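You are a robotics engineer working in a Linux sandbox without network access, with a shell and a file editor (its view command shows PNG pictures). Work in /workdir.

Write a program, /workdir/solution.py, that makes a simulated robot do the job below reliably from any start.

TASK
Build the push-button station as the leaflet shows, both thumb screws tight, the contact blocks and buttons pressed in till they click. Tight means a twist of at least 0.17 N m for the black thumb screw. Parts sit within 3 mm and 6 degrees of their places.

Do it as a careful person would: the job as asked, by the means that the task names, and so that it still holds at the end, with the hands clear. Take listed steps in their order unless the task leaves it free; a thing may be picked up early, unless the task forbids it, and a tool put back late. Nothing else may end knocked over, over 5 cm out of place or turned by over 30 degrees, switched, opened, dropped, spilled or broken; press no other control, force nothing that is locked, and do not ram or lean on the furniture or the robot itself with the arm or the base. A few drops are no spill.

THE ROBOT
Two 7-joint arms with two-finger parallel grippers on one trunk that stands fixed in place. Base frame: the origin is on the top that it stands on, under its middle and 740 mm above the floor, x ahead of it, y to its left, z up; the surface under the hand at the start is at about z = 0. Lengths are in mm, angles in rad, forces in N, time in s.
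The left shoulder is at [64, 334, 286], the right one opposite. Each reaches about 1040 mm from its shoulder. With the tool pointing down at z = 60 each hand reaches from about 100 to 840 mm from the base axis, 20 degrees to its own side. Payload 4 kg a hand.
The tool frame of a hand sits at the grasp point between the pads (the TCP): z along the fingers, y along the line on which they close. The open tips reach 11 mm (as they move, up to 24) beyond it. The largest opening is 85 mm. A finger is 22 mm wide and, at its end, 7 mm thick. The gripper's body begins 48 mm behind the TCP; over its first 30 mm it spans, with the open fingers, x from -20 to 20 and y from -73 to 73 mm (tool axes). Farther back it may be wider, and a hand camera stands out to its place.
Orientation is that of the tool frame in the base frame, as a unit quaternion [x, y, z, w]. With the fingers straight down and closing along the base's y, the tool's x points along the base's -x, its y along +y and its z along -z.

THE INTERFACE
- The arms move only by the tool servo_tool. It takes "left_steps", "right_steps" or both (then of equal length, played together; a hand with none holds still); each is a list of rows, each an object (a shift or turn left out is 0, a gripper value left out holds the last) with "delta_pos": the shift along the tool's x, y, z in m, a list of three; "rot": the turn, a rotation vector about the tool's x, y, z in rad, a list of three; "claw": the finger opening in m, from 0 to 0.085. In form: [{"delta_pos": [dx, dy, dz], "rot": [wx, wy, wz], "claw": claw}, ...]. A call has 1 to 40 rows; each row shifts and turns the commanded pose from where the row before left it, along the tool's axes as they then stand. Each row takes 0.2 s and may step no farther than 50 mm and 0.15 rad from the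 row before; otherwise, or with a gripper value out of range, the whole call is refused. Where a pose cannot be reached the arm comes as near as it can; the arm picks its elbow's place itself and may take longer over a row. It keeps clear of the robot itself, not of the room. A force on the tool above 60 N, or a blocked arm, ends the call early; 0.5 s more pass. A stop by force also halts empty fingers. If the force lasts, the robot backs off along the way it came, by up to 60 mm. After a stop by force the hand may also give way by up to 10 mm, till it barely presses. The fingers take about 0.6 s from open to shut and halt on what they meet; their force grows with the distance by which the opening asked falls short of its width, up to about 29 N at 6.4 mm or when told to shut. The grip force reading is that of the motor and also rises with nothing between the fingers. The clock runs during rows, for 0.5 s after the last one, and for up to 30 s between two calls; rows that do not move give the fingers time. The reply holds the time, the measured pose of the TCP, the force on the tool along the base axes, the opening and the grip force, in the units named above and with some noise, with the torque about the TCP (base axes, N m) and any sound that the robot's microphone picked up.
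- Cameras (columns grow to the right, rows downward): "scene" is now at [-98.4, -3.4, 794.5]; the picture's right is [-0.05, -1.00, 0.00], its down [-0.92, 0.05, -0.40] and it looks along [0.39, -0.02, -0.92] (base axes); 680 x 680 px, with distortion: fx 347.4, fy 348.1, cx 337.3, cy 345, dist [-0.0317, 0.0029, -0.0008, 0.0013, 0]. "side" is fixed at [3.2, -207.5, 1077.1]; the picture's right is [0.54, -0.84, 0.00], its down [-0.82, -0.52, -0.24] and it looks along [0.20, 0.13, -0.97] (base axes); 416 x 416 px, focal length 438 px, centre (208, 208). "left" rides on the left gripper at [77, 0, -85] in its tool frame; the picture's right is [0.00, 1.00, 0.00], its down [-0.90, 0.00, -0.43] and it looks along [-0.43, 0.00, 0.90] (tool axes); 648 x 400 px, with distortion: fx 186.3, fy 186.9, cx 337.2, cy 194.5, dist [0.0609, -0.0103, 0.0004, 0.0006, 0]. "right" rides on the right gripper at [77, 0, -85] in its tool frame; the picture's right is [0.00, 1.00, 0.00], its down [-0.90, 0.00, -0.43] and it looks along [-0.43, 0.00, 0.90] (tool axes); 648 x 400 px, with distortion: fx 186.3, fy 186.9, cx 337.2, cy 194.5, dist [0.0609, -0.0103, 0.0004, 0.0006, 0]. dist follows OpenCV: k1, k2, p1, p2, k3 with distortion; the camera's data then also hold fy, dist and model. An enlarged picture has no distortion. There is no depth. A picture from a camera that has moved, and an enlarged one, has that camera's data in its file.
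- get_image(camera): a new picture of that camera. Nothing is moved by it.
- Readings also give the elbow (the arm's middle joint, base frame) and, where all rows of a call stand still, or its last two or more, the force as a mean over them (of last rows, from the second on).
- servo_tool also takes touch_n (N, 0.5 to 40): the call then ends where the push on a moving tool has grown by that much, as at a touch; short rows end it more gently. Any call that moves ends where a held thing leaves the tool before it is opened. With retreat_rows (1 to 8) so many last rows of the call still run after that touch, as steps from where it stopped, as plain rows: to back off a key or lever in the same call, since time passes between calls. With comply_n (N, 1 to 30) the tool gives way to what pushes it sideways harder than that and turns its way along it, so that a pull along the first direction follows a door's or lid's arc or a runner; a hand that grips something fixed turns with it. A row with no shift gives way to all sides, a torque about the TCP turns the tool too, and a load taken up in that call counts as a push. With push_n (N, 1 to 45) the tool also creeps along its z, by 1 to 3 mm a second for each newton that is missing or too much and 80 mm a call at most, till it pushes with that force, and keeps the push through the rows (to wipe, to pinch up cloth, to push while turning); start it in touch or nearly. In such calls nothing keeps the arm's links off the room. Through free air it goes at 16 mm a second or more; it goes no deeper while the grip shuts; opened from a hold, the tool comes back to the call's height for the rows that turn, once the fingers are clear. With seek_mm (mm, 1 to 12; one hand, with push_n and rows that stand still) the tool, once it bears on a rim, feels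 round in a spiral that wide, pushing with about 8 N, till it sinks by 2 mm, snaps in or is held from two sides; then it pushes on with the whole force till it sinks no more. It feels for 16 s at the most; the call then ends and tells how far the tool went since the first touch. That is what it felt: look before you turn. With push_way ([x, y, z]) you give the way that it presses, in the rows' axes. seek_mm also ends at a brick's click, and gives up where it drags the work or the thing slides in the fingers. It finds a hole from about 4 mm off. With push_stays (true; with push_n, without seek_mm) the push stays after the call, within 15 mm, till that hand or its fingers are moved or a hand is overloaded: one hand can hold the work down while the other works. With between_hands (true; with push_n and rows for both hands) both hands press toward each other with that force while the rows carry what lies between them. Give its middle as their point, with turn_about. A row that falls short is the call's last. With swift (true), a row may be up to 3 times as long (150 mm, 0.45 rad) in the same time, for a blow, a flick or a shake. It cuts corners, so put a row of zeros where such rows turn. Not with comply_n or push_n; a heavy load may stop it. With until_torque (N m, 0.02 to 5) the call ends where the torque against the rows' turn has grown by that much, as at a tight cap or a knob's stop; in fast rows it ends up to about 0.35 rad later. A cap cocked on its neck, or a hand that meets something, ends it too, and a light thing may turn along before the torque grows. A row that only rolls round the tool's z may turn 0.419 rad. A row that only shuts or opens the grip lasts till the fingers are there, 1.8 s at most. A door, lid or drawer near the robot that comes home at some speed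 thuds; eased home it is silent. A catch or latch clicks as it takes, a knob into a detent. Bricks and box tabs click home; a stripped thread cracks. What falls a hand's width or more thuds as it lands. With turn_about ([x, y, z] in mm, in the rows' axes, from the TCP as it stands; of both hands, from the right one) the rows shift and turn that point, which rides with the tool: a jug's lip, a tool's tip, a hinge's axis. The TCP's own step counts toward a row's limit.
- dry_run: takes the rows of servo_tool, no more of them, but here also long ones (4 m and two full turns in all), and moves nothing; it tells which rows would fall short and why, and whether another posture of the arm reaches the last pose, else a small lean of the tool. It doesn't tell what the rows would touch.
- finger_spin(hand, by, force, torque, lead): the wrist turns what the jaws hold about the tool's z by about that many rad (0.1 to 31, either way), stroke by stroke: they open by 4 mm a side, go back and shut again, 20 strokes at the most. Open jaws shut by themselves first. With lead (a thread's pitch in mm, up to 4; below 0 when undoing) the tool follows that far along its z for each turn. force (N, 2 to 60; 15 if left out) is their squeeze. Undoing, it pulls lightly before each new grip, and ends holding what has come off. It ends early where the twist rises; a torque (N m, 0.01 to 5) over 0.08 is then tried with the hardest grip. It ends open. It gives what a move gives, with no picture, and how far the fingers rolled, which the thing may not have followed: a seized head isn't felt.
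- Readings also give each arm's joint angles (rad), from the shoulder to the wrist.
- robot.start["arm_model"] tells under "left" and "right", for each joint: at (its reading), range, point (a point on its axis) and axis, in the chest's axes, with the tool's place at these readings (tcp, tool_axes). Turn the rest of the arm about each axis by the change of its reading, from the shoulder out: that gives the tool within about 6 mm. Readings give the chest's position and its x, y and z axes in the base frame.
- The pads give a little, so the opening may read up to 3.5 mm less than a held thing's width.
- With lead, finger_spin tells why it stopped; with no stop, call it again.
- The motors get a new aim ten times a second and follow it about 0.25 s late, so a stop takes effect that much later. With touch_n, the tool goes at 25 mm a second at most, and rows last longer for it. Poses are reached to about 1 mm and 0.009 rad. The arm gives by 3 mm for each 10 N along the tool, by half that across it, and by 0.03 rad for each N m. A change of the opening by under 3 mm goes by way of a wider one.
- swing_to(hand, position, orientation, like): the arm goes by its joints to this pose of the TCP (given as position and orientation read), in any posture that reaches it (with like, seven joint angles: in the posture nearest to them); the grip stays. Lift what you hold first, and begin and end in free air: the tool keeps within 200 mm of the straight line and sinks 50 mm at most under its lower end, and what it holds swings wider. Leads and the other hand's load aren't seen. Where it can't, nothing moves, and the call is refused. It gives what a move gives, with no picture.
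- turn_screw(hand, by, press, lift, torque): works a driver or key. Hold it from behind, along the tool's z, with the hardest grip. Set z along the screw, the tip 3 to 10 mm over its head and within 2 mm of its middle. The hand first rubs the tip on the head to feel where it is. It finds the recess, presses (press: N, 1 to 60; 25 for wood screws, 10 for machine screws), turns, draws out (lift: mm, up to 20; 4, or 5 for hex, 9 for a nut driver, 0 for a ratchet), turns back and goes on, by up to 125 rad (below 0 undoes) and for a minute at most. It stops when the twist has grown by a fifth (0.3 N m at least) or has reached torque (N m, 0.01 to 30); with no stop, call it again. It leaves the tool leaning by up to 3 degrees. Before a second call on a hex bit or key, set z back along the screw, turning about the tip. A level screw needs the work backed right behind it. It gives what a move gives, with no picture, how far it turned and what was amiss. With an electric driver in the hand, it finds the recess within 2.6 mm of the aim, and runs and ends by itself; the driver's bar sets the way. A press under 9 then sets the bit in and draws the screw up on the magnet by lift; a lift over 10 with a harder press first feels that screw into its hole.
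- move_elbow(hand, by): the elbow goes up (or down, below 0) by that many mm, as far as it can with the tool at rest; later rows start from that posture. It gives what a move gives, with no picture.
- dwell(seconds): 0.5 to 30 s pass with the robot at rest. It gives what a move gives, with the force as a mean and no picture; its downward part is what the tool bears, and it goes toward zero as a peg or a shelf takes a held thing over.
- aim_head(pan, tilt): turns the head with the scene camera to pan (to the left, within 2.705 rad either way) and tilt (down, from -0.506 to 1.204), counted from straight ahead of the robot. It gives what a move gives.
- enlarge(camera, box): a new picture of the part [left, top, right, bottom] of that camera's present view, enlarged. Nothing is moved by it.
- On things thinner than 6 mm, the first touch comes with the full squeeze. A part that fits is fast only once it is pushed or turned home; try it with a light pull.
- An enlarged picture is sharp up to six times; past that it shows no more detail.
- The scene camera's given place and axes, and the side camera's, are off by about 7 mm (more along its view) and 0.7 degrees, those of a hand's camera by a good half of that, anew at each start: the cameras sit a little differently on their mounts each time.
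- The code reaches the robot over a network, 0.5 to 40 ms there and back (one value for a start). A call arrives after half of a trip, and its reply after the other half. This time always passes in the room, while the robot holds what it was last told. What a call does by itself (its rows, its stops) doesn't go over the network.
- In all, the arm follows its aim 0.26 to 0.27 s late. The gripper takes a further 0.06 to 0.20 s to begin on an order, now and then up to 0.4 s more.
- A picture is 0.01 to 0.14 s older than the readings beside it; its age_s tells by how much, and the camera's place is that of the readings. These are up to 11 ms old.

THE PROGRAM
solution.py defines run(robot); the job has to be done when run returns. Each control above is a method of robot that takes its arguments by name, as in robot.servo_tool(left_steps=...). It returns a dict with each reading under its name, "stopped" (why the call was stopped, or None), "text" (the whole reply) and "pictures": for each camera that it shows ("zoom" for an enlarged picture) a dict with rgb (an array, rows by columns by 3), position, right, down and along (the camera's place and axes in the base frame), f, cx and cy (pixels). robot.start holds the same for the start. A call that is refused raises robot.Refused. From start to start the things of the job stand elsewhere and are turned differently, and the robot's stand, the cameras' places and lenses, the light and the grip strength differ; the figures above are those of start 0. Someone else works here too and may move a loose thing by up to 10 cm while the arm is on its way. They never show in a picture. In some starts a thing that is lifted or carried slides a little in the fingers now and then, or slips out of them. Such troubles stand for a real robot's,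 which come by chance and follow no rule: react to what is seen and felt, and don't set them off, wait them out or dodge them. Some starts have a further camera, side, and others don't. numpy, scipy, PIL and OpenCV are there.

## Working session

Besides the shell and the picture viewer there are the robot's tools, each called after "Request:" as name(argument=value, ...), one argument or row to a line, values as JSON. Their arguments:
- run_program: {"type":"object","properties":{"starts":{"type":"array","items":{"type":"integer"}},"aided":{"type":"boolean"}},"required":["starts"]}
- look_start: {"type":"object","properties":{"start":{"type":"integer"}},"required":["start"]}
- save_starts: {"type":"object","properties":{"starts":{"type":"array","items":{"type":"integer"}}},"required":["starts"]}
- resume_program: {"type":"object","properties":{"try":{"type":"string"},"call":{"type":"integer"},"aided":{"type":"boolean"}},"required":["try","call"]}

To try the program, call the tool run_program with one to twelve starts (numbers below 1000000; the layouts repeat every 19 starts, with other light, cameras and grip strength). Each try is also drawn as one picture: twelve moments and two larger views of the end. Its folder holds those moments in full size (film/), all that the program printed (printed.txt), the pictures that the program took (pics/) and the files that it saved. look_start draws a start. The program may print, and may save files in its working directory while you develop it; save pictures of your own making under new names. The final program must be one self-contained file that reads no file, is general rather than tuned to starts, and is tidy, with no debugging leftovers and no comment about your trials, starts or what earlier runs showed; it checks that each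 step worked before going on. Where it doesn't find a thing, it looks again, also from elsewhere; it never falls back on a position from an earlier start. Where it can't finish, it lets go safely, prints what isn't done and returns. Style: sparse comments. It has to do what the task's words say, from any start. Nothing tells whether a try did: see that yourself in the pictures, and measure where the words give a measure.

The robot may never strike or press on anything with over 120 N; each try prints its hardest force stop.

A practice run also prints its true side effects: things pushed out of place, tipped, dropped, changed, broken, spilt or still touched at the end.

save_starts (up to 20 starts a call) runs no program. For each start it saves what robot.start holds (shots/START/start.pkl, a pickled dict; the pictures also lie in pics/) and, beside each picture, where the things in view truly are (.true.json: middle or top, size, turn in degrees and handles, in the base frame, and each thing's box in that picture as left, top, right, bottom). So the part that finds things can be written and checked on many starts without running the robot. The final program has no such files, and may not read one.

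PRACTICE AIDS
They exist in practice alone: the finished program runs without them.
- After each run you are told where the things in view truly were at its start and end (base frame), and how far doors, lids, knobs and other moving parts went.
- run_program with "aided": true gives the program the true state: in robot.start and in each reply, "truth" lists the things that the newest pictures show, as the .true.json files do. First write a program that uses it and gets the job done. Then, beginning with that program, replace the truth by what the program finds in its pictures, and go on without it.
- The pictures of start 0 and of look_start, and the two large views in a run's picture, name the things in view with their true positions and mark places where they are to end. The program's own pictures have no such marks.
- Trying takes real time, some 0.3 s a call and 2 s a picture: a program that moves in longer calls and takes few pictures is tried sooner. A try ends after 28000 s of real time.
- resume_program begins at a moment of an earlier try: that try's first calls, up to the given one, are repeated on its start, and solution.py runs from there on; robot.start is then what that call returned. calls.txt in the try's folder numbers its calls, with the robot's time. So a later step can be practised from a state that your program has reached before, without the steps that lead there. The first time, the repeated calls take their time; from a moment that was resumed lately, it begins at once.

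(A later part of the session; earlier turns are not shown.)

```bash
cd /workdir; cat src/45_eyes.py
```

```text
# ---------------------------------------------------------------- looking

PARTS = {"green block": 2, "red block": 1, "cover": 1, "screw": 2,
         **{f"{colour} {sort}": 1 for colour in COLOURS for sort in ("plate", "button")}}
SHOWN_AS = {"pale": ["cover"], **{colour: [kind for kind in PARTS if kind.startswith(colour)] for colour in COLOURS},
            "dark": ["screw", "green button", "blue button", "green block", "red block"]}
ON_TABLE = (6, 6, 1e-3, 1e-4, 1e-4, 0.05)


def around(spot, radius):
    return spot + radius * np.r_[np.eye(3), -np.eye(3)] * [1, 1, 0.5]


def blobs(view, mask, height, least):
    """The patches of a mask that cover at least so many square millimetres, largest first: (spot, mask)."""
    mask = cv2.morphologyEx(mask.astype(np.uint8), cv2.MORPH_OPEN, np.ones((3, 3), np.uint8))
    count, labels, stats, centres = cv2.connectedComponentsWithStats(mask)
    spots = view.ground(centres, height)
    areas = [stats[i, cv2.CC_STAT_AREA] * view.grain(spots[i]) ** 2 if i else 0 for i in range(count)]
    return [(spots[i], labels == i) for i in np.argsort(areas)[::-1][:6] if areas[i] >= least]


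def nudged(T, x):
    return T @ shift(*x[:2]) @ turn(z=x[2])


class Eyes:
    """Finds things and keeps the room's list of them true."""

    def __init__(self, body):
        self.body, self.room, pictures = body, body.room, body.robot.start["pictures"]
        self.head = camera_pose(pictures["scene"])
        self.cameras = {name: Camera(pictures[name], self.head if name == "scene" else body.tool(name))
                        for name in ("scene", *HANDS)}
        self.box = self.room.box

    def base(self, name):
        return self.head if name == "scene" else self.body.tool(name)

    def all(self, kind):
        return [thing for thing in self.room.things if kind in (thing.kind, thing.sort)]

    def loose(self, kind):
        return [thing for thing in self.all(kind) if thing.loose]

    def fitted(self, kind):
        return [thing for thing in self.all(kind) if thing.fitted]

    def missing(self):
        return [kind for kind, count in PARTS.items() if len(self.all(kind)) < count]

    def picture(self, name, low, high):
        picture = self.body.robot.enlarge(camera=name, box=np.round(np.r_[low, high]).astype(int).tolist())["pictures"]["zoom"]
        if name == "scene":
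            self.head = camera_pose(picture)
        return picture

    def view(self, name, points, margin=0.0, wide=False):
        """An enlarged picture of these points."""
        camera = self.cameras[name]
        local = apply(inv(self.base(name) @ camera.mount), points)
        depth = np.maximum(local[:, 2:], 30)
        pixels, pad = local[:, :2] / depth * camera.f + camera.centre, margin / depth * camera.f
        low, high = np.clip((pixels - pad).min(0), 0, camera.size), np.clip((pixels + pad).max(0), 0, camera.size)
        half = np.minimum(max(((high - low) / camera.size).max(), 1 / 6), 1) * camera.size / 2
        centre = np.clip((low + high) / 2, half, camera.size - half)
        picture = self.picture(name, centre - half, centre + half)
        blind = self.body.solids(name) if wide or name == "scene" else ()
        return View(picture, camera, self.base(name), None if name == "scene" else self.body.width(name), blind)

    def near(self, spot, reach, without=None):
        """The parts, and the box, that come this close to a spot."""
        return [thing for thing in self.room.things if thing is not without and thing.sort not in ("board", "leaflet")
                and np.linalg.norm(thing.middle - spot) < thing.shape.radius + reach]

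    def hiders(self, thing):
        return self.near(thing.middle, thing.shape.radius + 60, thing)

    def levels(self, spot, reach):
        """The lowest and the highest level on which a part that lies about this spot may rest."""
        low, high = 0, 0
        for thing in (self.box, *self.all("board")):
            inside = (thing.shape.corners[:, :2].max(0) - np.abs(apply(inv(thing.T), spot)[:2])).min()
            if inside > -reach:
                high = max(high, {"box": 76, "button board": PLATE_REST}.get(thing.kind, BOARD_TOP))
            if inside > reach and thing is not self.box:
                low = BOARD_TOP
        return low, high

    def off_table(self, view):
        rows, columns = np.mgrid[:view.size[1]:4, :view.size[0]:4]
        outside = self.room.on_table(view.ground(np.stack([columns, rows], -1), 0)) < 5
        return cv2.resize(np.uint8(outside.reshape(rows.shape)), tuple(view.size), interpolation=cv2.INTER_NEAREST) > 0

    # The table and what stands on it

    def furnish(self):
        """Find the table's edges, the leaflet and the two boards; return the box as this camera sees it."""
        view = self.view("scene", lifted(rectangle(900, 1700, 350), 0))
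        paints = paint_maps(view.rgb, view.camera.table)
        top = [np.argwhere(mask)[::3, ::-1] for _, mask in blobs(view, paints["table"] > 0.7, 0, 20000)]
        if not top:
            raise Trouble("the table can't be seen")
        top = view.ground(np.concatenate(top), 0)[:, :2]
        normals = SIDES @ turn(z=np.radians((cv2.minAreaRect(np.float32(top))[2] + 45) % 90 - 45))[:2, :2].T
        self.room.table = np.c_[normals, np.percentile(top @ normals.T, 99.7, axis=0)]

        starts = [shift(x, y) @ turn(z=yaw - np.pi / 2) @ LEAFLET_LEAN
                  for x, y, yaw in product(range(320, 640, 20), range(-400, 401, 25), np.linspace(-0.45, 0.45, 7))]
        found = [self.settle(view, "leaflet", starts, 4.0)]
        free = ~view.silhouette([found[0].corners]) & ~self.off_table(view)
        boxes = []
        for spot, _ in blobs(view, (paints["yellow"] > 0.5) & free, 30, 1500)[:2]:
            starts = [shift(spot[0] + x, spot[1] + y) @ turn(z=yaw)
                      for x, y, yaw in product((-15, 0, 15), (-15, 0, 15), np.arange(72) * np.pi / 36)]
            boxes.append(self.settle(self.view("scene", around(spot, 140)), "box", starts, 1.2))
        if not boxes:
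            raise Trouble("the box can't be seen")
        free &= ~view.silhouette([strongest(boxes).corners])
        for spot, _ in blobs(view, (paints["wood"] > 0.5) & free, BOARD_TOP, 7000)[:2]:
            starts = [shift(spot[0] + x, spot[1] + y) @ turn(z=yaw)
                      for x, y, yaw in product(range(-50, 51, 25), range(-50, 51, 25), np.arange(48) * np.pi / 24)]
            close = self.view("scene", around(spot, 210))
            found.append(strongest(self.settle(close, kind, starts, 2.0) for kind in ("contact board", "button board")))
        self.room.things = [thing for thing in self.room.things if thing.sort not in ("board", "leaflet")] + found
        return strongest(boxes)

    def settle(self, view, kind, starts, grain):
        """Find a large thing that stands flat on the table."""
        clues = Clues(view, starts[len(starts) // 2][:3, 3], grain)
        poses = search(clues, kind, starts, [6 * grain, 6 * grain, 0], [0, 0, 0.08], keep=4)
        matches = [Match(clues, kind, T, ON_TABLE) for T in poses]
        if kind != "leaflet":
            matches += [Match(clues, kind, strongest(matches).T @ turn(z=yaw), ON_TABLE) for yaw in (np.pi / 2, np.pi, -np.pi / 2)]
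        return strongest(matches)

    def box_in(self, view, grain):
        """The box as a camera that isn't yet calibrated sees it, and the same turned end for end."""
        clues = Clues(view, self.box.middle, grain)
        starts = [shift(*offset) @ self.box.T for offset in product((-14, 0, 14), (-14, 0, 14), (-6, 6))]

        def fitted(T):
            rough, _ = refine([view], self.box.shape, T, (8, 8, 8, 0.02, 0.02, 0.02), blur=2.5)
            return Match(clues, "box", rough, (8, 8, 8, 0.03, 0.03, 0.03))

        best = strongest(map(fitted, search(clues, "box", starts, [8, 8, 5], [0.01, 0.01, 0.03], keep=6)))
        return [fitted(best.T @ turn(z=yaw)) for yaw in (0, np.pi)]

    def calibrate(self, hand, views):
        """Find from views of the box where it stands and how the camera sits on the hand."""
        camera, points = self.cameras[hand], self.box.shape.creases[::9, :3]
        matches = max(zip(*(self.box_in(view, 1.2) for view in views)), key=lambda way: sum(match.support for match in way))
        sights = [(view.base, apply(inv(view.T) @ match.T, points)) for view, match in zip(views, matches) if match.support > 0.8]
        start = levelled(strongest(matches).T)
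        start[2, 3] = 0

        def misfit(x):
            gaps = []
            for base, seen in sights:
                meant = apply(inv(base @ camera.mount @ twist(x[3:])) @ nudged(start, x), points)
                gaps.append((meant[:, :2] / meant[:, 2:] * seen[:, 2:] - seen[:, :2]).ravel())
            return np.concatenate(gaps + [x[3:6] / 10, x[6:] * 100])

        fit = least_squares(misfit, np.zeros(9), x_scale=[1, 1, 0.01, 1, 1, 1, 0.01, 0.01, 0.01])
        if len(sights) < 3 or fit.fun.std() > 0.45:
            raise Trouble(f"the {hand} camera's views of the box don't agree")
        self.box.T, camera.mount = nudged(start, fit.x), camera.mount @ twist(fit.x[3:])

    def calibrate_scene(self):
        view = self.view("scene", around(self.box.middle, 140))
        match = self.box_in(view, 1.2)[0]
        if match.support > 0.6:
            seen, _ = refine([view], match.shape, levelled(match.T), (8, 8, 10, 0.005, 0.005, 0.02))
            view.camera.mount = inv(view.base) @ self.box.T @ inv(seen) @ view.T

    # Loose parts

    def scan(self, name, spot, radius):
        """Look over a stretch of the table: drop the loose parts that have gone from it, add those that are new."""
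        view = self.view(name, around(spot, radius), wide=True)
        paints, robot = paint_maps(view.rgb, view.camera.table), view.silhouette(view.robot)
        bare, seen = np.maximum(paints["table"], paints["wood"]) * (paints["dark"] < 0.5), []
        for thing in [thing for thing in self.room.things if thing.loose]:
            mask = view.silhouette([(thing.corners + thing.middle) / 2])
            if view.inside(view.pixels(thing.middle), 10) and mask.any() and not robot[mask].any():
                if bare[mask].mean() > 0.85:
                    self.room.things.remove(thing)
                else:
                    seen.append(thing)
        closed = robot | self.off_table(view)
        for paint, kinds in SHOWN_AS.items():
            for _ in range(8):
                known = [thing.middle + (thing.corners - thing.middle) * (1 + 6 / thing.shape.radius)
                         for thing in self.room.things if thing.sort != "board" and (thing is not self.box or paint not in COLOURS)]
                mask = (paints[paint] > 0.5) & ~closed & ~view.silhouette(known)
                news = [blob for blob in blobs(view, mask, 25, {"pale": 2000, "dark": 200}.get(paint, 110))
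                        if np.linalg.norm(blob[0] - spot) < 1.6 * radius]
                if not news or paint == "dark" and not set(kinds) & set(self.missing()):
                    break
                closed |= news[0][1]
                self.adopt(name, news[0][0], kinds, seen)
        return view

    def adopt(self, name, spot, kinds, seen):
        """Take a closer look at something new, and list it if it is a part."""
        reach = 100 if "cover" in kinds else 30
        view = self.view(name, around(spot, reach + 35), wide=True)
        for match in recognise(view, kinds, spot, self.levels(spot, reach), self.near(spot, 110)):
            unseen = [thing for thing in self.loose(match.kind) if thing not in seen]
            if match.support < 0.5 or match.score < 200:
                continue
            if match.kind not in self.missing():
                if not unseen or match.support < 0.7 or match.colour < 400:
                    continue
                self.room.things.remove(min(unseen, key=lambda thing: np.linalg.norm(thing.middle - match.middle)))
            self.room.things.append(match)
            seen.append(match)
            return

    def search_station(self, name, kind):
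        """Look for a part that has fallen into the box or onto it."""
        found = []
        for x, y in product(np.linspace(-80, 80, 3 if kind == "cover" else 7), (0,)):
            spot = apply(self.box.T, [x, y, 65 if self.fitted("cover") or kind == "cover" else 30])
            view = self.view(name, around(spot, 130 if kind == "cover" else 60), wide=True)
            lowest = BOX_TOP - 12 if self.fitted("cover") else BOX_FLOOR
            found += [match for match in recognise(view, [kind], spot, (lowest, 76), self.near(spot, 110))
                      if match.support > 0.6 and match.score > 300 and not match.miscoloured
                      and all(np.linalg.norm(match.middle - twin.middle) > 15 for twin in self.all(match.sort))]
        if found:
            self.room.things.append(strongest(found))

    def survey(self):
        for y in (0, 330, -330):
            self.scan("scene", np.array([320.0, y, 0]), 300)

    def refresh(self, hand, thing):
        """Fit a loose part anew in a close view, and in earlier ones while they agree. Say False if it has gone."""
        view, hiders = self.view(hand, thing.corners, 14, wide=True), self.hiders(thing)
        if Marks(view, thing.shape, thing.T, 1, hiders).share < 0.35:
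            return True
        matches = recognise(view, [thing.kind], thing.middle, self.levels(thing.middle, thing.shape.radius + 5), hiders)
        best = strongest([matches[0], laid(matches[0].clues, thing.kind, thing.T, hiders)])
        if thing.sightings and not (best.support > 0.85 and best.T[2, 2] > 0.9999):
            joint = strongest(laid(best.clues, thing.kind, start.T, hiders, thing.sightings) for start in (thing, *matches[:3]))
            if min(joint.supports) > 0.5 and joint.supports[0] > best.support - 0.2:
                best = joint
        if best.support < 0.5 or best.score < 200 or best.miscoloured:
            return False
        thing.T, thing.sightings = best.T, [*best.earlier[:2], best.clues]
        return True

    def study(self, hand, target):
        """Look closely at a loose part and at everything that lies next to it."""
        spot = target.middle
        view = self.scan(hand, spot, 125)
        for board in self.all("board"):
            board.T = refine([view], board.shape, board.T, (3, 3, 1e-3, 1e-4, 1e-4, 0.01), self.near(spot, 200), 2.0)[0]
        if target in self.room.things and not self.refresh(hand, target):
            self.room.things.remove(target)
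            self.scan(hand, spot, 125)
        for thing in self.near(spot, 70, target):
            if thing.loose:
                self.refresh(hand, thing)

    def confirm(self, hand, thing):
        """A last look before the grasp; say whether the part still lies as it did."""
        view = self.view(hand, thing.corners, 8)
        flat = abs(thing.T[2, 2]) > 0.9999
        spread = (1.5, 1.5, 0.2, 1e-4, 1e-4, 0.03) if flat else (1.5, 1.5, 1, 0.03, 0.03, 0.03)
        T, (support,) = refine([view], thing.shape, thing.T, spread, self.hiders(thing))
        if support < 0.45 or apart(T, thing.T)[0] > 3:
            return False
        thing.T = T
        return True

    # Parts in the hand and in the station

    def in_hand(self, hand):
        """Measure how the part sits in the fingers."""
        load = self.body.load[hand]
        view = self.view(hand, self.body.carried(hand).corners, 12)
        view.base = np.eye(4)
        clues = Clues(view, apply(load.grip, load.thing.shape.middle), 1.0 if load.thing.sort == "cover" else 0.6)
        kept = Match(clues, load.thing.kind, load.grip, (1.0, 0.4, 0.4, 0.01, 0.02, 0.01))
        slid = strongest(Match(clues, load.thing.kind, T, (2, 0.4, 2, 0.02, 0.1, 0.02))
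                         for T in search(clues, load.thing.kind, [load.grip], [5, 0.3, 5], [0.02, 0.25, 0.02], keep=2))
        best = slid if slid.support > kept.support + 0.12 and slid.score > kept.score else kept
        if best.support > 0.45:
            twisted = inv(best.T) @ load.grip
            self.body.load[hand] = load._replace(grip=best.T @ turn(z=yaw_of(twisted) * (best.shape.symmetry == 0)))
        return best.support > 0.45

    def station(self, hand, spot=None, without=None):
        """Fit the box, and the cover on it, anew; say whether they are there.

        With a spot, that is done in a close view of it; else in a view of the whole, and for a box that has slid a little.
        The part named in without has just been put in and is left where it is.
        """
        view = self.view(hand, self.box.corners, 15) if spot is None else self.view(hand, around(spot, 60))
        riders = [thing for thing in self.room.things if thing.fitted and thing is not without]
        things = [self.box] + [thing for thing in riders if thing.sort == "cover"]
        if self.body.load[hand]:
            self.body.carried(hand)

        def fit(offset):
            def poses(x):
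                box = nudged(self.box.T @ shift(*offset), x)
                return [box] + [nudged(box @ inv(self.box.T) @ cover.T, x[3:]) for cover in things[1:]]

            x, supports = align([(view, thing.shape, self.hiders(thing)) for thing in things],
                                lambda x: [(view.T, T) for T in poses(x)], (1.5, 1.5, 0.01, 0.3, 0.3, 0.003))
            return np.mean(supports) - 0.008 * np.hypot(*offset), poses(x)

        offsets = product((0, -3, 3, -6, 6), (0, -3, 3)) if spot is None else [(0, 0)]
        support, found = max(map(fit, offsets), key=lambda option: option[0])
        if support > 0.6:
            self.move_station(found[0], riders)
            things[-1].T = found[-1]
        return support > 0.6

    def find_station(self):
        """Find the box again with the head's camera after it has been moved."""
        view = self.view("scene", around(self.box.middle, 240))
        starts = [shift(x, y) @ self.box.T @ turn(z=yaw)
                  for x, y, yaw in product(range(-120, 121, 15), range(-120, 121, 15), np.linspace(-0.8, 0.8, 17))]
        rough = search(Clues(view, self.box.middle, 1.8), "box", starts, [8, 8, 0], [0, 0, 0.08], keep=3)
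        view = self.view("scene", around(apply(rough[0], self.box.shape.middle), 160))
        clues, riders = Clues(view, self.box.middle, 1.2), [thing for thing in self.room.things if thing.fitted]
        best = strongest(Match(clues, "box", T, ON_TABLE, [Thing(thing.kind, T @ inv(self.box.T) @ thing.T) for thing in riders])
                         for T in rough)
        if best.support > 0.5:
            self.move_station(best.T, riders)

    def move_station(self, T, riders):
        for thing in riders:
            thing.T = T @ inv(self.box.T) @ thing.T
        self.box.T = T

    def seat(self, hand, thing):
        """A part's pose in the station as a close view shows it, or None if it isn't there."""
        view = self.view(hand, thing.corners, 10)
        spread = (0.5, 0.5, 3, 0.03, 0.03, 0.02) if thing.sort in ("block", "button") else (1.5, 1.5, 0.7, 0.04, 0.04, 0.04)
        T, (support,) = refine([view], thing.shape, thing.T, spread, self.hiders(thing))
        return T if support > 0.5 else None
```

```bash
cd /workdir; cat src/42_plans.py
```

```text
# ---------------------------------------------------------------- planning

# Where parts are pinched: middle, turn of the closing line, width, how far the tips pass the middle, demerit.
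BEZEL = [((0, 0, 25.6), 0, 30, 3.5, 0), ((0, 0, 25.6), 0, 30, -1, 0.3), ((0, 0, 11), 0, 22, 6, 0.3), ((0, 0, 11), 0, 22, 2.5, 0.6)]
PINCHES = {
    "block": [((0, 0, 22), 90, 21.9, 5, 0), ((0, 0, 22), 90, 21.9, 1.5, 0.5), ((0, 0, 18), 0, 33.9, 5, 0.3),
              ((0, 0, 18), 0, 33.9, 1, 0.6)],
    "cover": [((x, 0, 8), 0, 57.8, 2.8, abs(x) / 40) for x in (0, -22, 22, -44, 44, -64, 64, -82, 82)],
    "screw": [((0, 0, 26), 0, 22.5, 5, 0), ((0, 0, 26), 0, 22.5, 2.5, 0.5)],
    "plate": [*(((x, 17.5, 7.5), 0, 11.8, 1.5, abs(x) / 20) for x in (0, -9, 9)),
              ((0, 14, 6), 90, 35.8, 3, 0.8), ((0, 3, 4), 90, 35.8, 1.5, 1.2), ((0, -9, 4), 90, 35.8, 1.5, 1.5),
              ((0, -13, 2.5), 90, 35.8, 1, 1.6), ((0, 0, 3), 0, 46.8, 1.5, 1.6)],
    "button": BEZEL, "red button": [((0, 0, 41), 0, 34.8, 6, 0), *BEZEL]}
# How far a hand may lean while it puts a part in its place, and the tilts at which it may lay a part aside.
LEANS = {"block": 16, "cover": 16, "screw": 61, "plate": 16, "button": 46}
LIES = {"block": (0, 90, -90, 180, -180), "cover": (0, 180, -180), "screw": (66, -66, 180, -180), "plate": (0, 180, -180),
        "button": (0, 82, -82, 180, -180)}
STEEPEST = np.radians(66)
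HOVER = 80.0

# A hand's way to the pose T: the pose from which it closes in, the posture there, and the opening.
Reach = namedtuple("Reach", "cost hand T hover joints opening")
# What follows the grasp, its purpose, is "fit", "pass" (to the other hand) or "aside". A "drag" has a move instead of a grasp.
Plan = namedtuple("Plan", "cost thing grasp reach purpose move", defaults=[None])
Exchange = namedtuple("Exchange", "cost giver taker grasp")


def cheapest(options):
    return min((option for option in options if option), key=lambda option: option.cost, default=None)


def lean_of(T):
    return np.pi - tilt_of(T)


def spins(shape):
    count = shape.symmetry or 24
    return [turn(z=2 * np.pi * i / count) for i in range(count)]


class Grasp:
    """A hand's pose T in a part's frame: from above, turned by yaw and leaning about its closing line."""

    def __init__(self, shape, yaw, lean, middle, width, depth, demerit):
        self.shape, self.yaw, self.lean, self.width, self.demerit = shape, yaw, lean, width, demerit
        self.T = shift(*middle) @ turn(z=yaw) @ turn(y=lean) @ DOWN @ shift(z=depth - tip_length(width))
        self.least = width - 4

    @cached_property
    def fits(self):
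        return box_distances(hand_boxes(round(self.width + 2)), apply(inv(self.T), self.shape.hull).T).min() > 0.3

    def lies(self, sort):
        """The tilts at which the part can be laid down, the most upright first."""
        return [lie for lie in np.radians(LIES[sort]) if abs(lie + self.lean) < STEEPEST]

    def rests(self, sort):
        return [(4 * (abs(lie) - abs(self.lies(sort)[0])), turn(y=lie) @ turn(z=-self.yaw)) for lie in self.lies(sort)]


class RoughGrasp:
    """A pinch from straight above across whatever a part shows. It may turn as the fingers shut."""

    def __init__(self, thing, yaw, aside, height):
        frame = shift(*thing.middle + [0, 0, height]) @ turn(z=yaw) @ shift(aside)
        x, y, z = apply(inv(frame) @ thing.T, thing.shape.hull).T
        span = y[(np.abs(x) < 13) & (z > -2)]
        self.width, self.least = np.ptp(span), 0.45 * np.ptp(span)
        self.T = inv(thing.T) @ frame @ shift(0, (span.min() + span.max()) / 2, tip_length(self.width)) @ DOWN
        self.demerit = (height + 4) / 6 + abs(aside) / 8 + self.width / 20

    def rests(self, sort):
        return [(0, pose(axes=(DOWN @ inv(self.T))[:3, :3]))]


@cache
def grasps(kind):
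    """On flat parts, a leaning hand stays back so that the fingers' corners go no deeper."""
    shape, sort = SHAPES[kind], kind.split()[-1]
    leans = np.radians([*range(-180, 180, 15), -7.5, 7.5, -22.5, 22.5])
    return [Grasp(shape, np.radians(yaw + spin), lean, middle, width,
                  depth - (sort in ("plate", "cover") and abs(np.sin(lean)) < 0.55) * 11 * abs(np.tan(lean)), demerit)
            for middle, yaw, width, depth, demerit in PINCHES.get(kind) or PINCHES[sort]
            for spin in range(0, 360, 180 if shape.symmetry else 15) for lean in leans
            if width > 20 or abs(lean) < 0.2]


def cramped(gap, ample):
    return ample ** 0.5 * max(0, 1 - gap / ample) ** 2


def good_enough(options):
    """The first option that costs next to nothing, else the cheapest."""
    best = None
    for option in options:
        best = cheapest([best, option])
        if best and best.cost < 0.1:
            break
    return best


class Planner:
    """Plans for the room as it stands now; the part to be moved, and any that are ignored, are no obstacles."""

    def __init__(self, body, thing=None, ignored=()):
        self.body, self.room, self.thing = body, body.room, thing
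        self.cloud, self.known = self.room.cloud([thing, *ignored]), {}

    def remembered(self, function, T, *arguments):
        key = (function.__name__, np.round(T[:3] * [50, 50, 50, 1]).astype(int).tobytes(), *arguments)
            self.known[key] = function(T, *arguments)

    def clearance(self, T, width, placing):
        """The cost of the tightness round a hand that takes or leaves a part at T, and the best opening; or None."""
        least, ample = (0.2, 2.5) if placing else (1.0, 6)
        gaps = np.array(self.room.hand_room(self.cloud, T, width))
        for way in (T @ shift(z=-HOVER), shift(z=30) @ T, shift(z=70) @ T):
            if gaps[0] < least or gaps[1] < 3:
                return None
            gaps = np.minimum(gaps, self.room.hand_room(self.cloud, way, width + 4))
        options = []
        for spare in (12, 8, 4) if placing else (22, 14, 9, 6):
            fingers, body = np.minimum(gaps, self.room.hand_room(self.cloud, T, width + spare))
            if fingers >= least and body >= 3:
                options.append((cramped(min(fingers, spare / 2), ample) + cramped(body, 14), width + spare))
                if fingers >= min(spare / 2, ample):
                    break
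        return min(options, default=None)

    def reach(self, T, hand, width, placing=False):
        room = self.remembered(self.clearance, T, width, placing)
        if not room or self.room.bars(hand, T):
            return None
        back, above = T @ shift(z=-HOVER), shift(z=max(65, 135 - T[2, 3]) if placing else 70) @ T
        poses = [above, T, back] if placing else [back, T, above]
        found = self.body.posture(self.cloud, hand, poses, 6)
        return found and Reach(room[0] + found[0], hand, T, poses[0], found[1][0], room[1])

    def berth(self, hand, grasp, grip, goal):
        """The best way for a hand to bring the part to its goal."""
        if lean_of(goal @ inv(grip)) > np.radians(LEANS[self.thing.sort] + 4):
            return None
        poses = sorted((goal @ spin @ inv(grip) for spin in spins(self.thing.shape)),
                       key=lambda T: -np.trace(T[:3, :3].T @ self.body.aim[hand][:3, :3]))
        return good_enough(self.remembered(self.reach, T, hand, grasp.width, True) for T in poses)

    @cached_property
    def skylines(self):
        """For the table and for the boards: what rises over them, seen from above."""
        points = self.cloud.points[self.cloud.points[:, 2] < 200]
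        return {level: cKDTree(points[points[:, 2] > level + 2, :2]) for level in (0, BOARD_TOP)}

    def margin(self, T):
        """How much free table or board would surround the part at T."""
        points = apply(T, self.thing.shape.hull[::5])
        return self.skylines[BOARD_TOP if points[:, 2].min() > BOARD_TOP / 2 else 0].query(points[:, :2])[0].min()

    @cached_property
    def spots(self):
        """Free places on the table and the boards, the best first."""
        grid = lifted(np.array(list(product(range(150, 561, 25), range(-425, 426, 25)))), 0.0)
        radius = min(self.thing.shape.radius, 40)
        for board in (thing for thing in self.room.things if thing.sort == "board"):
            inside = (board.shape.corners[:, :2].max(0) - np.abs(apply(inv(board.T), grid)[:, :2])).min(1)
            grid[inside > 0, 2] = np.where(inside[inside > 0] > radius + 15, BOARD_TOP, np.nan)
        grid = grid[(grid[:, 2] >= 0) & (self.room.on_table(grid) > 100)]
        free = np.where(grid[:, 2] > 0, *(self.skylines[level].query(grid[:, :2])[0] for level in (BOARD_TOP, 0)))
        merit = np.minimum(free, self.thing.shape.radius + 85) - np.linalg.norm(grid - [320, 0, 0], axis=1) / 12
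        merit[(free < radius + 25) | (np.linalg.norm((grid - self.thing.middle)[:, :2], axis=1) < 50)] = -np.inf
        found = []
        while len(found) < 10 and np.isfinite(merit.max()):
            found.append(grid[merit.argmax()])
            merit[np.linalg.norm(grid - found[-1], axis=1) < 70] = -np.inf
        return found

    def siding(self, hand, grasp, grip):
        """The best way for a hand to lay the part aside, as upright as it can."""
        shape = self.thing.shape
        for demerit, attitude in grasp.rests(self.thing.sort):
            rest = attitude @ shift(*-shape.middle)
            rest[2, 3] -= apply(rest, shape.corners)[:, 2].min()
            places = (shift(*spot) @ turn(z=heading) @ rest for spot in self.spots for heading in np.arange(8) * np.pi / 4)
            reaches = (self.remembered(self.reach, T @ inv(grip), hand, grasp.width, True) for T in places if self.margin(T) > 15)
            best = good_enough(islice(filter(None, reaches), 10))
            if best:
                return best._replace(cost=best.cost + demerit)

    def vacant(self, reach, grasp, grip):
        """Whether the place at which a part was to be laid aside is still free."""
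        return self.clearance(reach.T, grasp.width, True) and self.margin(reach.T @ grip) > 8

    def takers(self, grasp, grip):
        """Grasps from the part's top that keep clear of the hand which holds it, the best first."""
        giver, options = apply(inv(grip), hand_points(round(grasp.width + 8))), []
        for taker in grasps(self.thing.kind):
            if abs(taker.lean) < 0.3 and taker.fits:
                boxes = hand_boxes(round(taker.width + 12))
                gap = min(box_distances(boxes, apply(inv(taker.T @ shift(z=z)), giver).T).min() for z in (0, -20))
                if gap > 5:
                    options.append((taker.demerit + 3 * abs(taker.lean) + cramped(gap, 20) / 2, taker))
        return sorted(options, key=lambda option: option[0])[:6]

    def exchange(self, hand, grasp, grip):
        """The best way to pass the part to the other hand in mid-air, with the two hands facing each other."""
        def meeting(demerit, taker, spot, roll):
            across = unit(inv(grip)[:3, 2] - taker.T[:3, 2]) * (1 if hand == "right" else -1)
            ahead = unit(np.cross(across, taker.T[:3, 0]))
            part = shift(*spot) @ turn(y=roll) @ inv(pose(self.thing.shape.middle, np.c_[ahead, across, np.cross(ahead, across)]))
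            if self.cloud.distances(apply(part, self.thing.shape.hull[::7]), 40).min() < 30:
                return None
            reaches = []
            for who, T in ((hand, part @ inv(grip)), (other(hand), part @ taker.T)):
                poses = [T, T @ shift(z=-HOVER)][::1 if who == hand else -1]
                found = (min(min(self.room.hand_room(self.cloud, stop, 85)) for stop in poses) > 20
                         and not self.room.bars(who, T) and self.body.posture(self.cloud, who, poses))
                if not found:
                    return None
                reaches.append(Reach(found[0], who, T, poses[0], found[1][0], taker.width + 12))
            return Exchange(demerit + sum(reach.cost for reach in reaches) + (spot[2] - 170) / 100, *reaches, taker)

        spots = [(x, y, z) for z in (170, 220, 280) for x, y in ((380, 0), (330, 0), (380, 80), (380, -80))]
        options = (meeting(*taker, spot, roll) for taker in self.takers(grasp, grip) for spot in spots for roll in np.arange(8) * np.pi / 4)
        return cheapest(islice(filter(None, options), 8))

    def detour(self, hand, T):
        length, angle = apart(self.body.aim[hand], T @ shift(z=-HOVER))
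        return 0.4 * min(1, length / 60 + angle / 0.5) + angle / 20 + length / 2000

    def plan(self, purpose, goal=None):
        """The best way to take the part for this purpose."""
        def effort(grasp):
            T = self.thing.T @ grasp.T
            if lean_of(T) > STEEPEST or abs(T[2, 1]) > 0.55:
                return np.inf
            if purpose == "fit":
                onward = 2.5 * abs(grasp.lean) + 0.6 * (grasp.lean != 0) if abs(np.degrees(grasp.lean)) < LEANS[self.thing.sort] else np.inf
            elif purpose == "pass":
                onward = 4 + 2.5 * (np.pi - abs(grasp.lean)) if abs(grasp.lean) > 1.5 else np.inf
            else:
                onward = min((4 * abs(lie) + (lie + grasp.lean) ** 2 for lie in grasp.lies(self.thing.sort)), default=np.inf)
            slant = 1.5 * lean_of(T) ** 2 + abs(T[2, 1]) * (self.thing.shape.symmetry == 0)
            return grasp.demerit + slant + onward

        sequel = {"fit": partial(self.berth, goal=goal), "pass": self.exchange, "aside": self.siding}[purpose]
        options = [(base + self.detour(hand, self.thing.T @ grasp.T), hand, grasp) for grasp in grasps(self.thing.kind)
                   if (base := effort(grasp)) < np.inf for hand in HANDS]
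        best, limit = None, np.inf
        for base, hand, grasp in sorted(options, key=lambda option: option[0]):
            if base > limit:
                break
            T = self.thing.T @ grasp.T
            room = self.remembered(self.clearance, T, grasp.width, False) if grasp.fits else None
            reach = room and base + room[0] < (best.cost if best else np.inf) and self.reach(T, hand, grasp.width)
            if not reach or best and base + reach.cost > best.cost:
                continue
            onward = sequel(hand, grasp, inv(grasp.T))
            if onward:
                best = cheapest([best, Plan(base + reach.cost + onward.cost, self.thing, grasp, reach, purpose)])
                limit = min(limit, base + 1.5, base + reach.cost + min(onward.cost, 0.9) - 0.1)
        return best

    def rough(self):
        """The best way to lay the part aside when there is no room for a proper grasp."""
        best, half = None, np.ptp(self.thing.corners[:, 2]) / 2
        options = [RoughGrasp(self.thing, yaw_of(self.room.box.T) + yaw, aside, height) for yaw, aside, height
                   in product(np.arange(36) * np.pi / 18, (0, -6, 6), (max(-4, 2 - half), 0, half / 4))]
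        for grasp, hand in product(sorted(options, key=lambda grasp: grasp.demerit), HANDS):
            if grasp.width > 62 or best and grasp.demerit > best.cost:
                continue
            reach = self.reach(self.thing.T @ grasp.T, hand, grasp.width)
            if reach:
                best = cheapest([best, Plan(grasp.demerit + reach.cost + self.detour(hand, reach.T), self.thing, grasp, reach, "aside")])
        return best

    def drag(self):
        """The best way to pull the part, with the fingertips on its top, to where it can be grasped."""
        thing, heading = self.thing, yaw_of(self.room.box.T)
        skin, top = apply(thing.T, thing.shape.hull[::3]), thing.corners[:, 2].max()
        walls = cKDTree(self.cloud.points[self.cloud.points[:, 2] > skin[:, 2].min() + 7])
        grips = [RoughGrasp(thing, heading + yaw, 0, 0) for yaw in np.arange(18) * np.pi / 18]

        def rubbing(offset):
            return np.isfinite(walls.query(skin + offset, distance_upper_bound=2.0)[0]).sum()

        def tightness(offset):
            rooms = (min(self.room.hand_room(self.cloud, shift(*offset) @ thing.T @ grasp.T, grasp.width + 6))
                     for grasp in grips if grasp.width < 62)
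            return 2 * cramped(max(rooms, default=0), 8)

        options, now = [], rubbing(np.zeros(3))
        for length, way in product((6, 12, 20, 30, 45), apply(turn(z=heading), lifted(circle(1, sides=16), 0))):
            if all(rubbing(way * length * part) <= now + 3 for part in (1, 0.75, 0.5, 0.25)):
                options.append((length / 40 + tightness(way * length), way * length))
        best = None
        for cost, offset in sorted(options, key=lambda option: option[0])[:6]:
            for ahead, yaw in product((0, 6), np.arange(12) * np.pi / 6 + heading):
                T = shift(*(thing.middle + ahead * unit(offset))[:2], top - 2 + tip_length(0)) @ turn(z=yaw) @ DOWN
                if all(min(self.room.hand_room(self.cloud, shift(*offset * part - [0, 0, 4]) @ T, 0)) > 1 for part in (0, 0.5, 1)):
                    for reach in filter(None, (self.remembered(self.reach, T, hand, 0, True) for hand in HANDS)):
                        total = cost + reach.cost / 2 + ahead / 20 + self.detour(reach.hand, T)
                        best = cheapest([best, Plan(total, thing, None, reach, "drag", shift(*offset))])
        return best

    def lookout(self, spot, hands=HANDS, distance=120.0, heading=None):
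        """A pose from which a hand's camera has the spot in sight; with a heading, turned about that way."""
        options = []
        for lean, aside in ((0, (0, 0)), (0, (0, 80)), (0, (0, -80)), (-0.5, (0, 0)), (0.5, (0, 0)), (0, (-90, 0))):
            for yaw in np.arange(12) * np.pi / 6:
                T = shift(*spot) @ turn(z=yaw) @ turn(y=lean) @ DOWN @ shift(*aside, -distance)
                sight = np.linspace(apply(T, [77, 0, -85]), spot + [0, 0, 60], 12)[:-3]
                if min(self.room.hand_room(self.cloud, T, 85)) < 20 or self.cloud.distances(sight, 40).min() < 25:
                    continue
                askew = 0 if heading is None else 1 - np.cos(yaw - heading)
                for hand in hands:
                    found = not self.room.bars(hand, T) and self.body.posture(self.cloud, hand, [T])
                    options.append(found and Reach(found[0] + 2 * askew, hand, T, T, found[1][0], 85))
            if any(options):
                return cheapest(options)

    def sweep(self, T, width):
        """The least room round a hand that rolls through a whole turn at T."""
        return min(min(self.room.hand_room(self.cloud, T @ turn(z=angle), width)) for angle in np.arange(16) * np.pi / 8)

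    def overhead(self, top, width):
        """The best way to bring a hand with this opening straight down on the part, with its tips at this height."""
        poses = [levelled(self.thing.T) @ turn(z=yaw) @ shift(z=top + tip_length(width)) @ DOWN for yaw in np.arange(12) * np.pi / 6]
        return cheapest(self.reach(T, hand, width, True) for T in poses for hand in HANDS)


def plan_for(body, parts, goal):
    """Take one of the parts to the goal, if there is one; else turn it, clear a neighbour away or pull it free."""
    plan = None
    if goal is not None:
        plan = cheapest(Planner(body, part).plan("fit", goal) for part in parts)
        if not plan and parts[0].sort in ("cover", "plate"):
            plan = Planner(body, parts[0]).plan("pass")
    if not plan or plan.cost > 3 and plan.purpose == "fit":
        aside = cheapest(Planner(body, part).plan("aside") for part in parts if not (plan and part.shifted))
        plan = cheapest([plan, aside and aside._replace(cost=aside.cost + 2.2)])
    if plan:
        return plan
    for part in parts:
        neighbours = [thing for thing in body.room.things if thing.loose and thing is not part
                      and np.linalg.norm(thing.middle - part.middle) < thing.shape.radius + part.shape.radius + 70]
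        for neighbour in sorted(neighbours, key=lambda thing: np.linalg.norm(thing.middle - part.middle)):
            plan = Planner(body, part, [neighbour]).plan("aside") and Planner(body, neighbour).plan("aside")
            if plan:
                return plan
    return cheapest(Planner(body, part).rough() for part in parts) or cheapest(Planner(body, part).drag() for part in parts)
```

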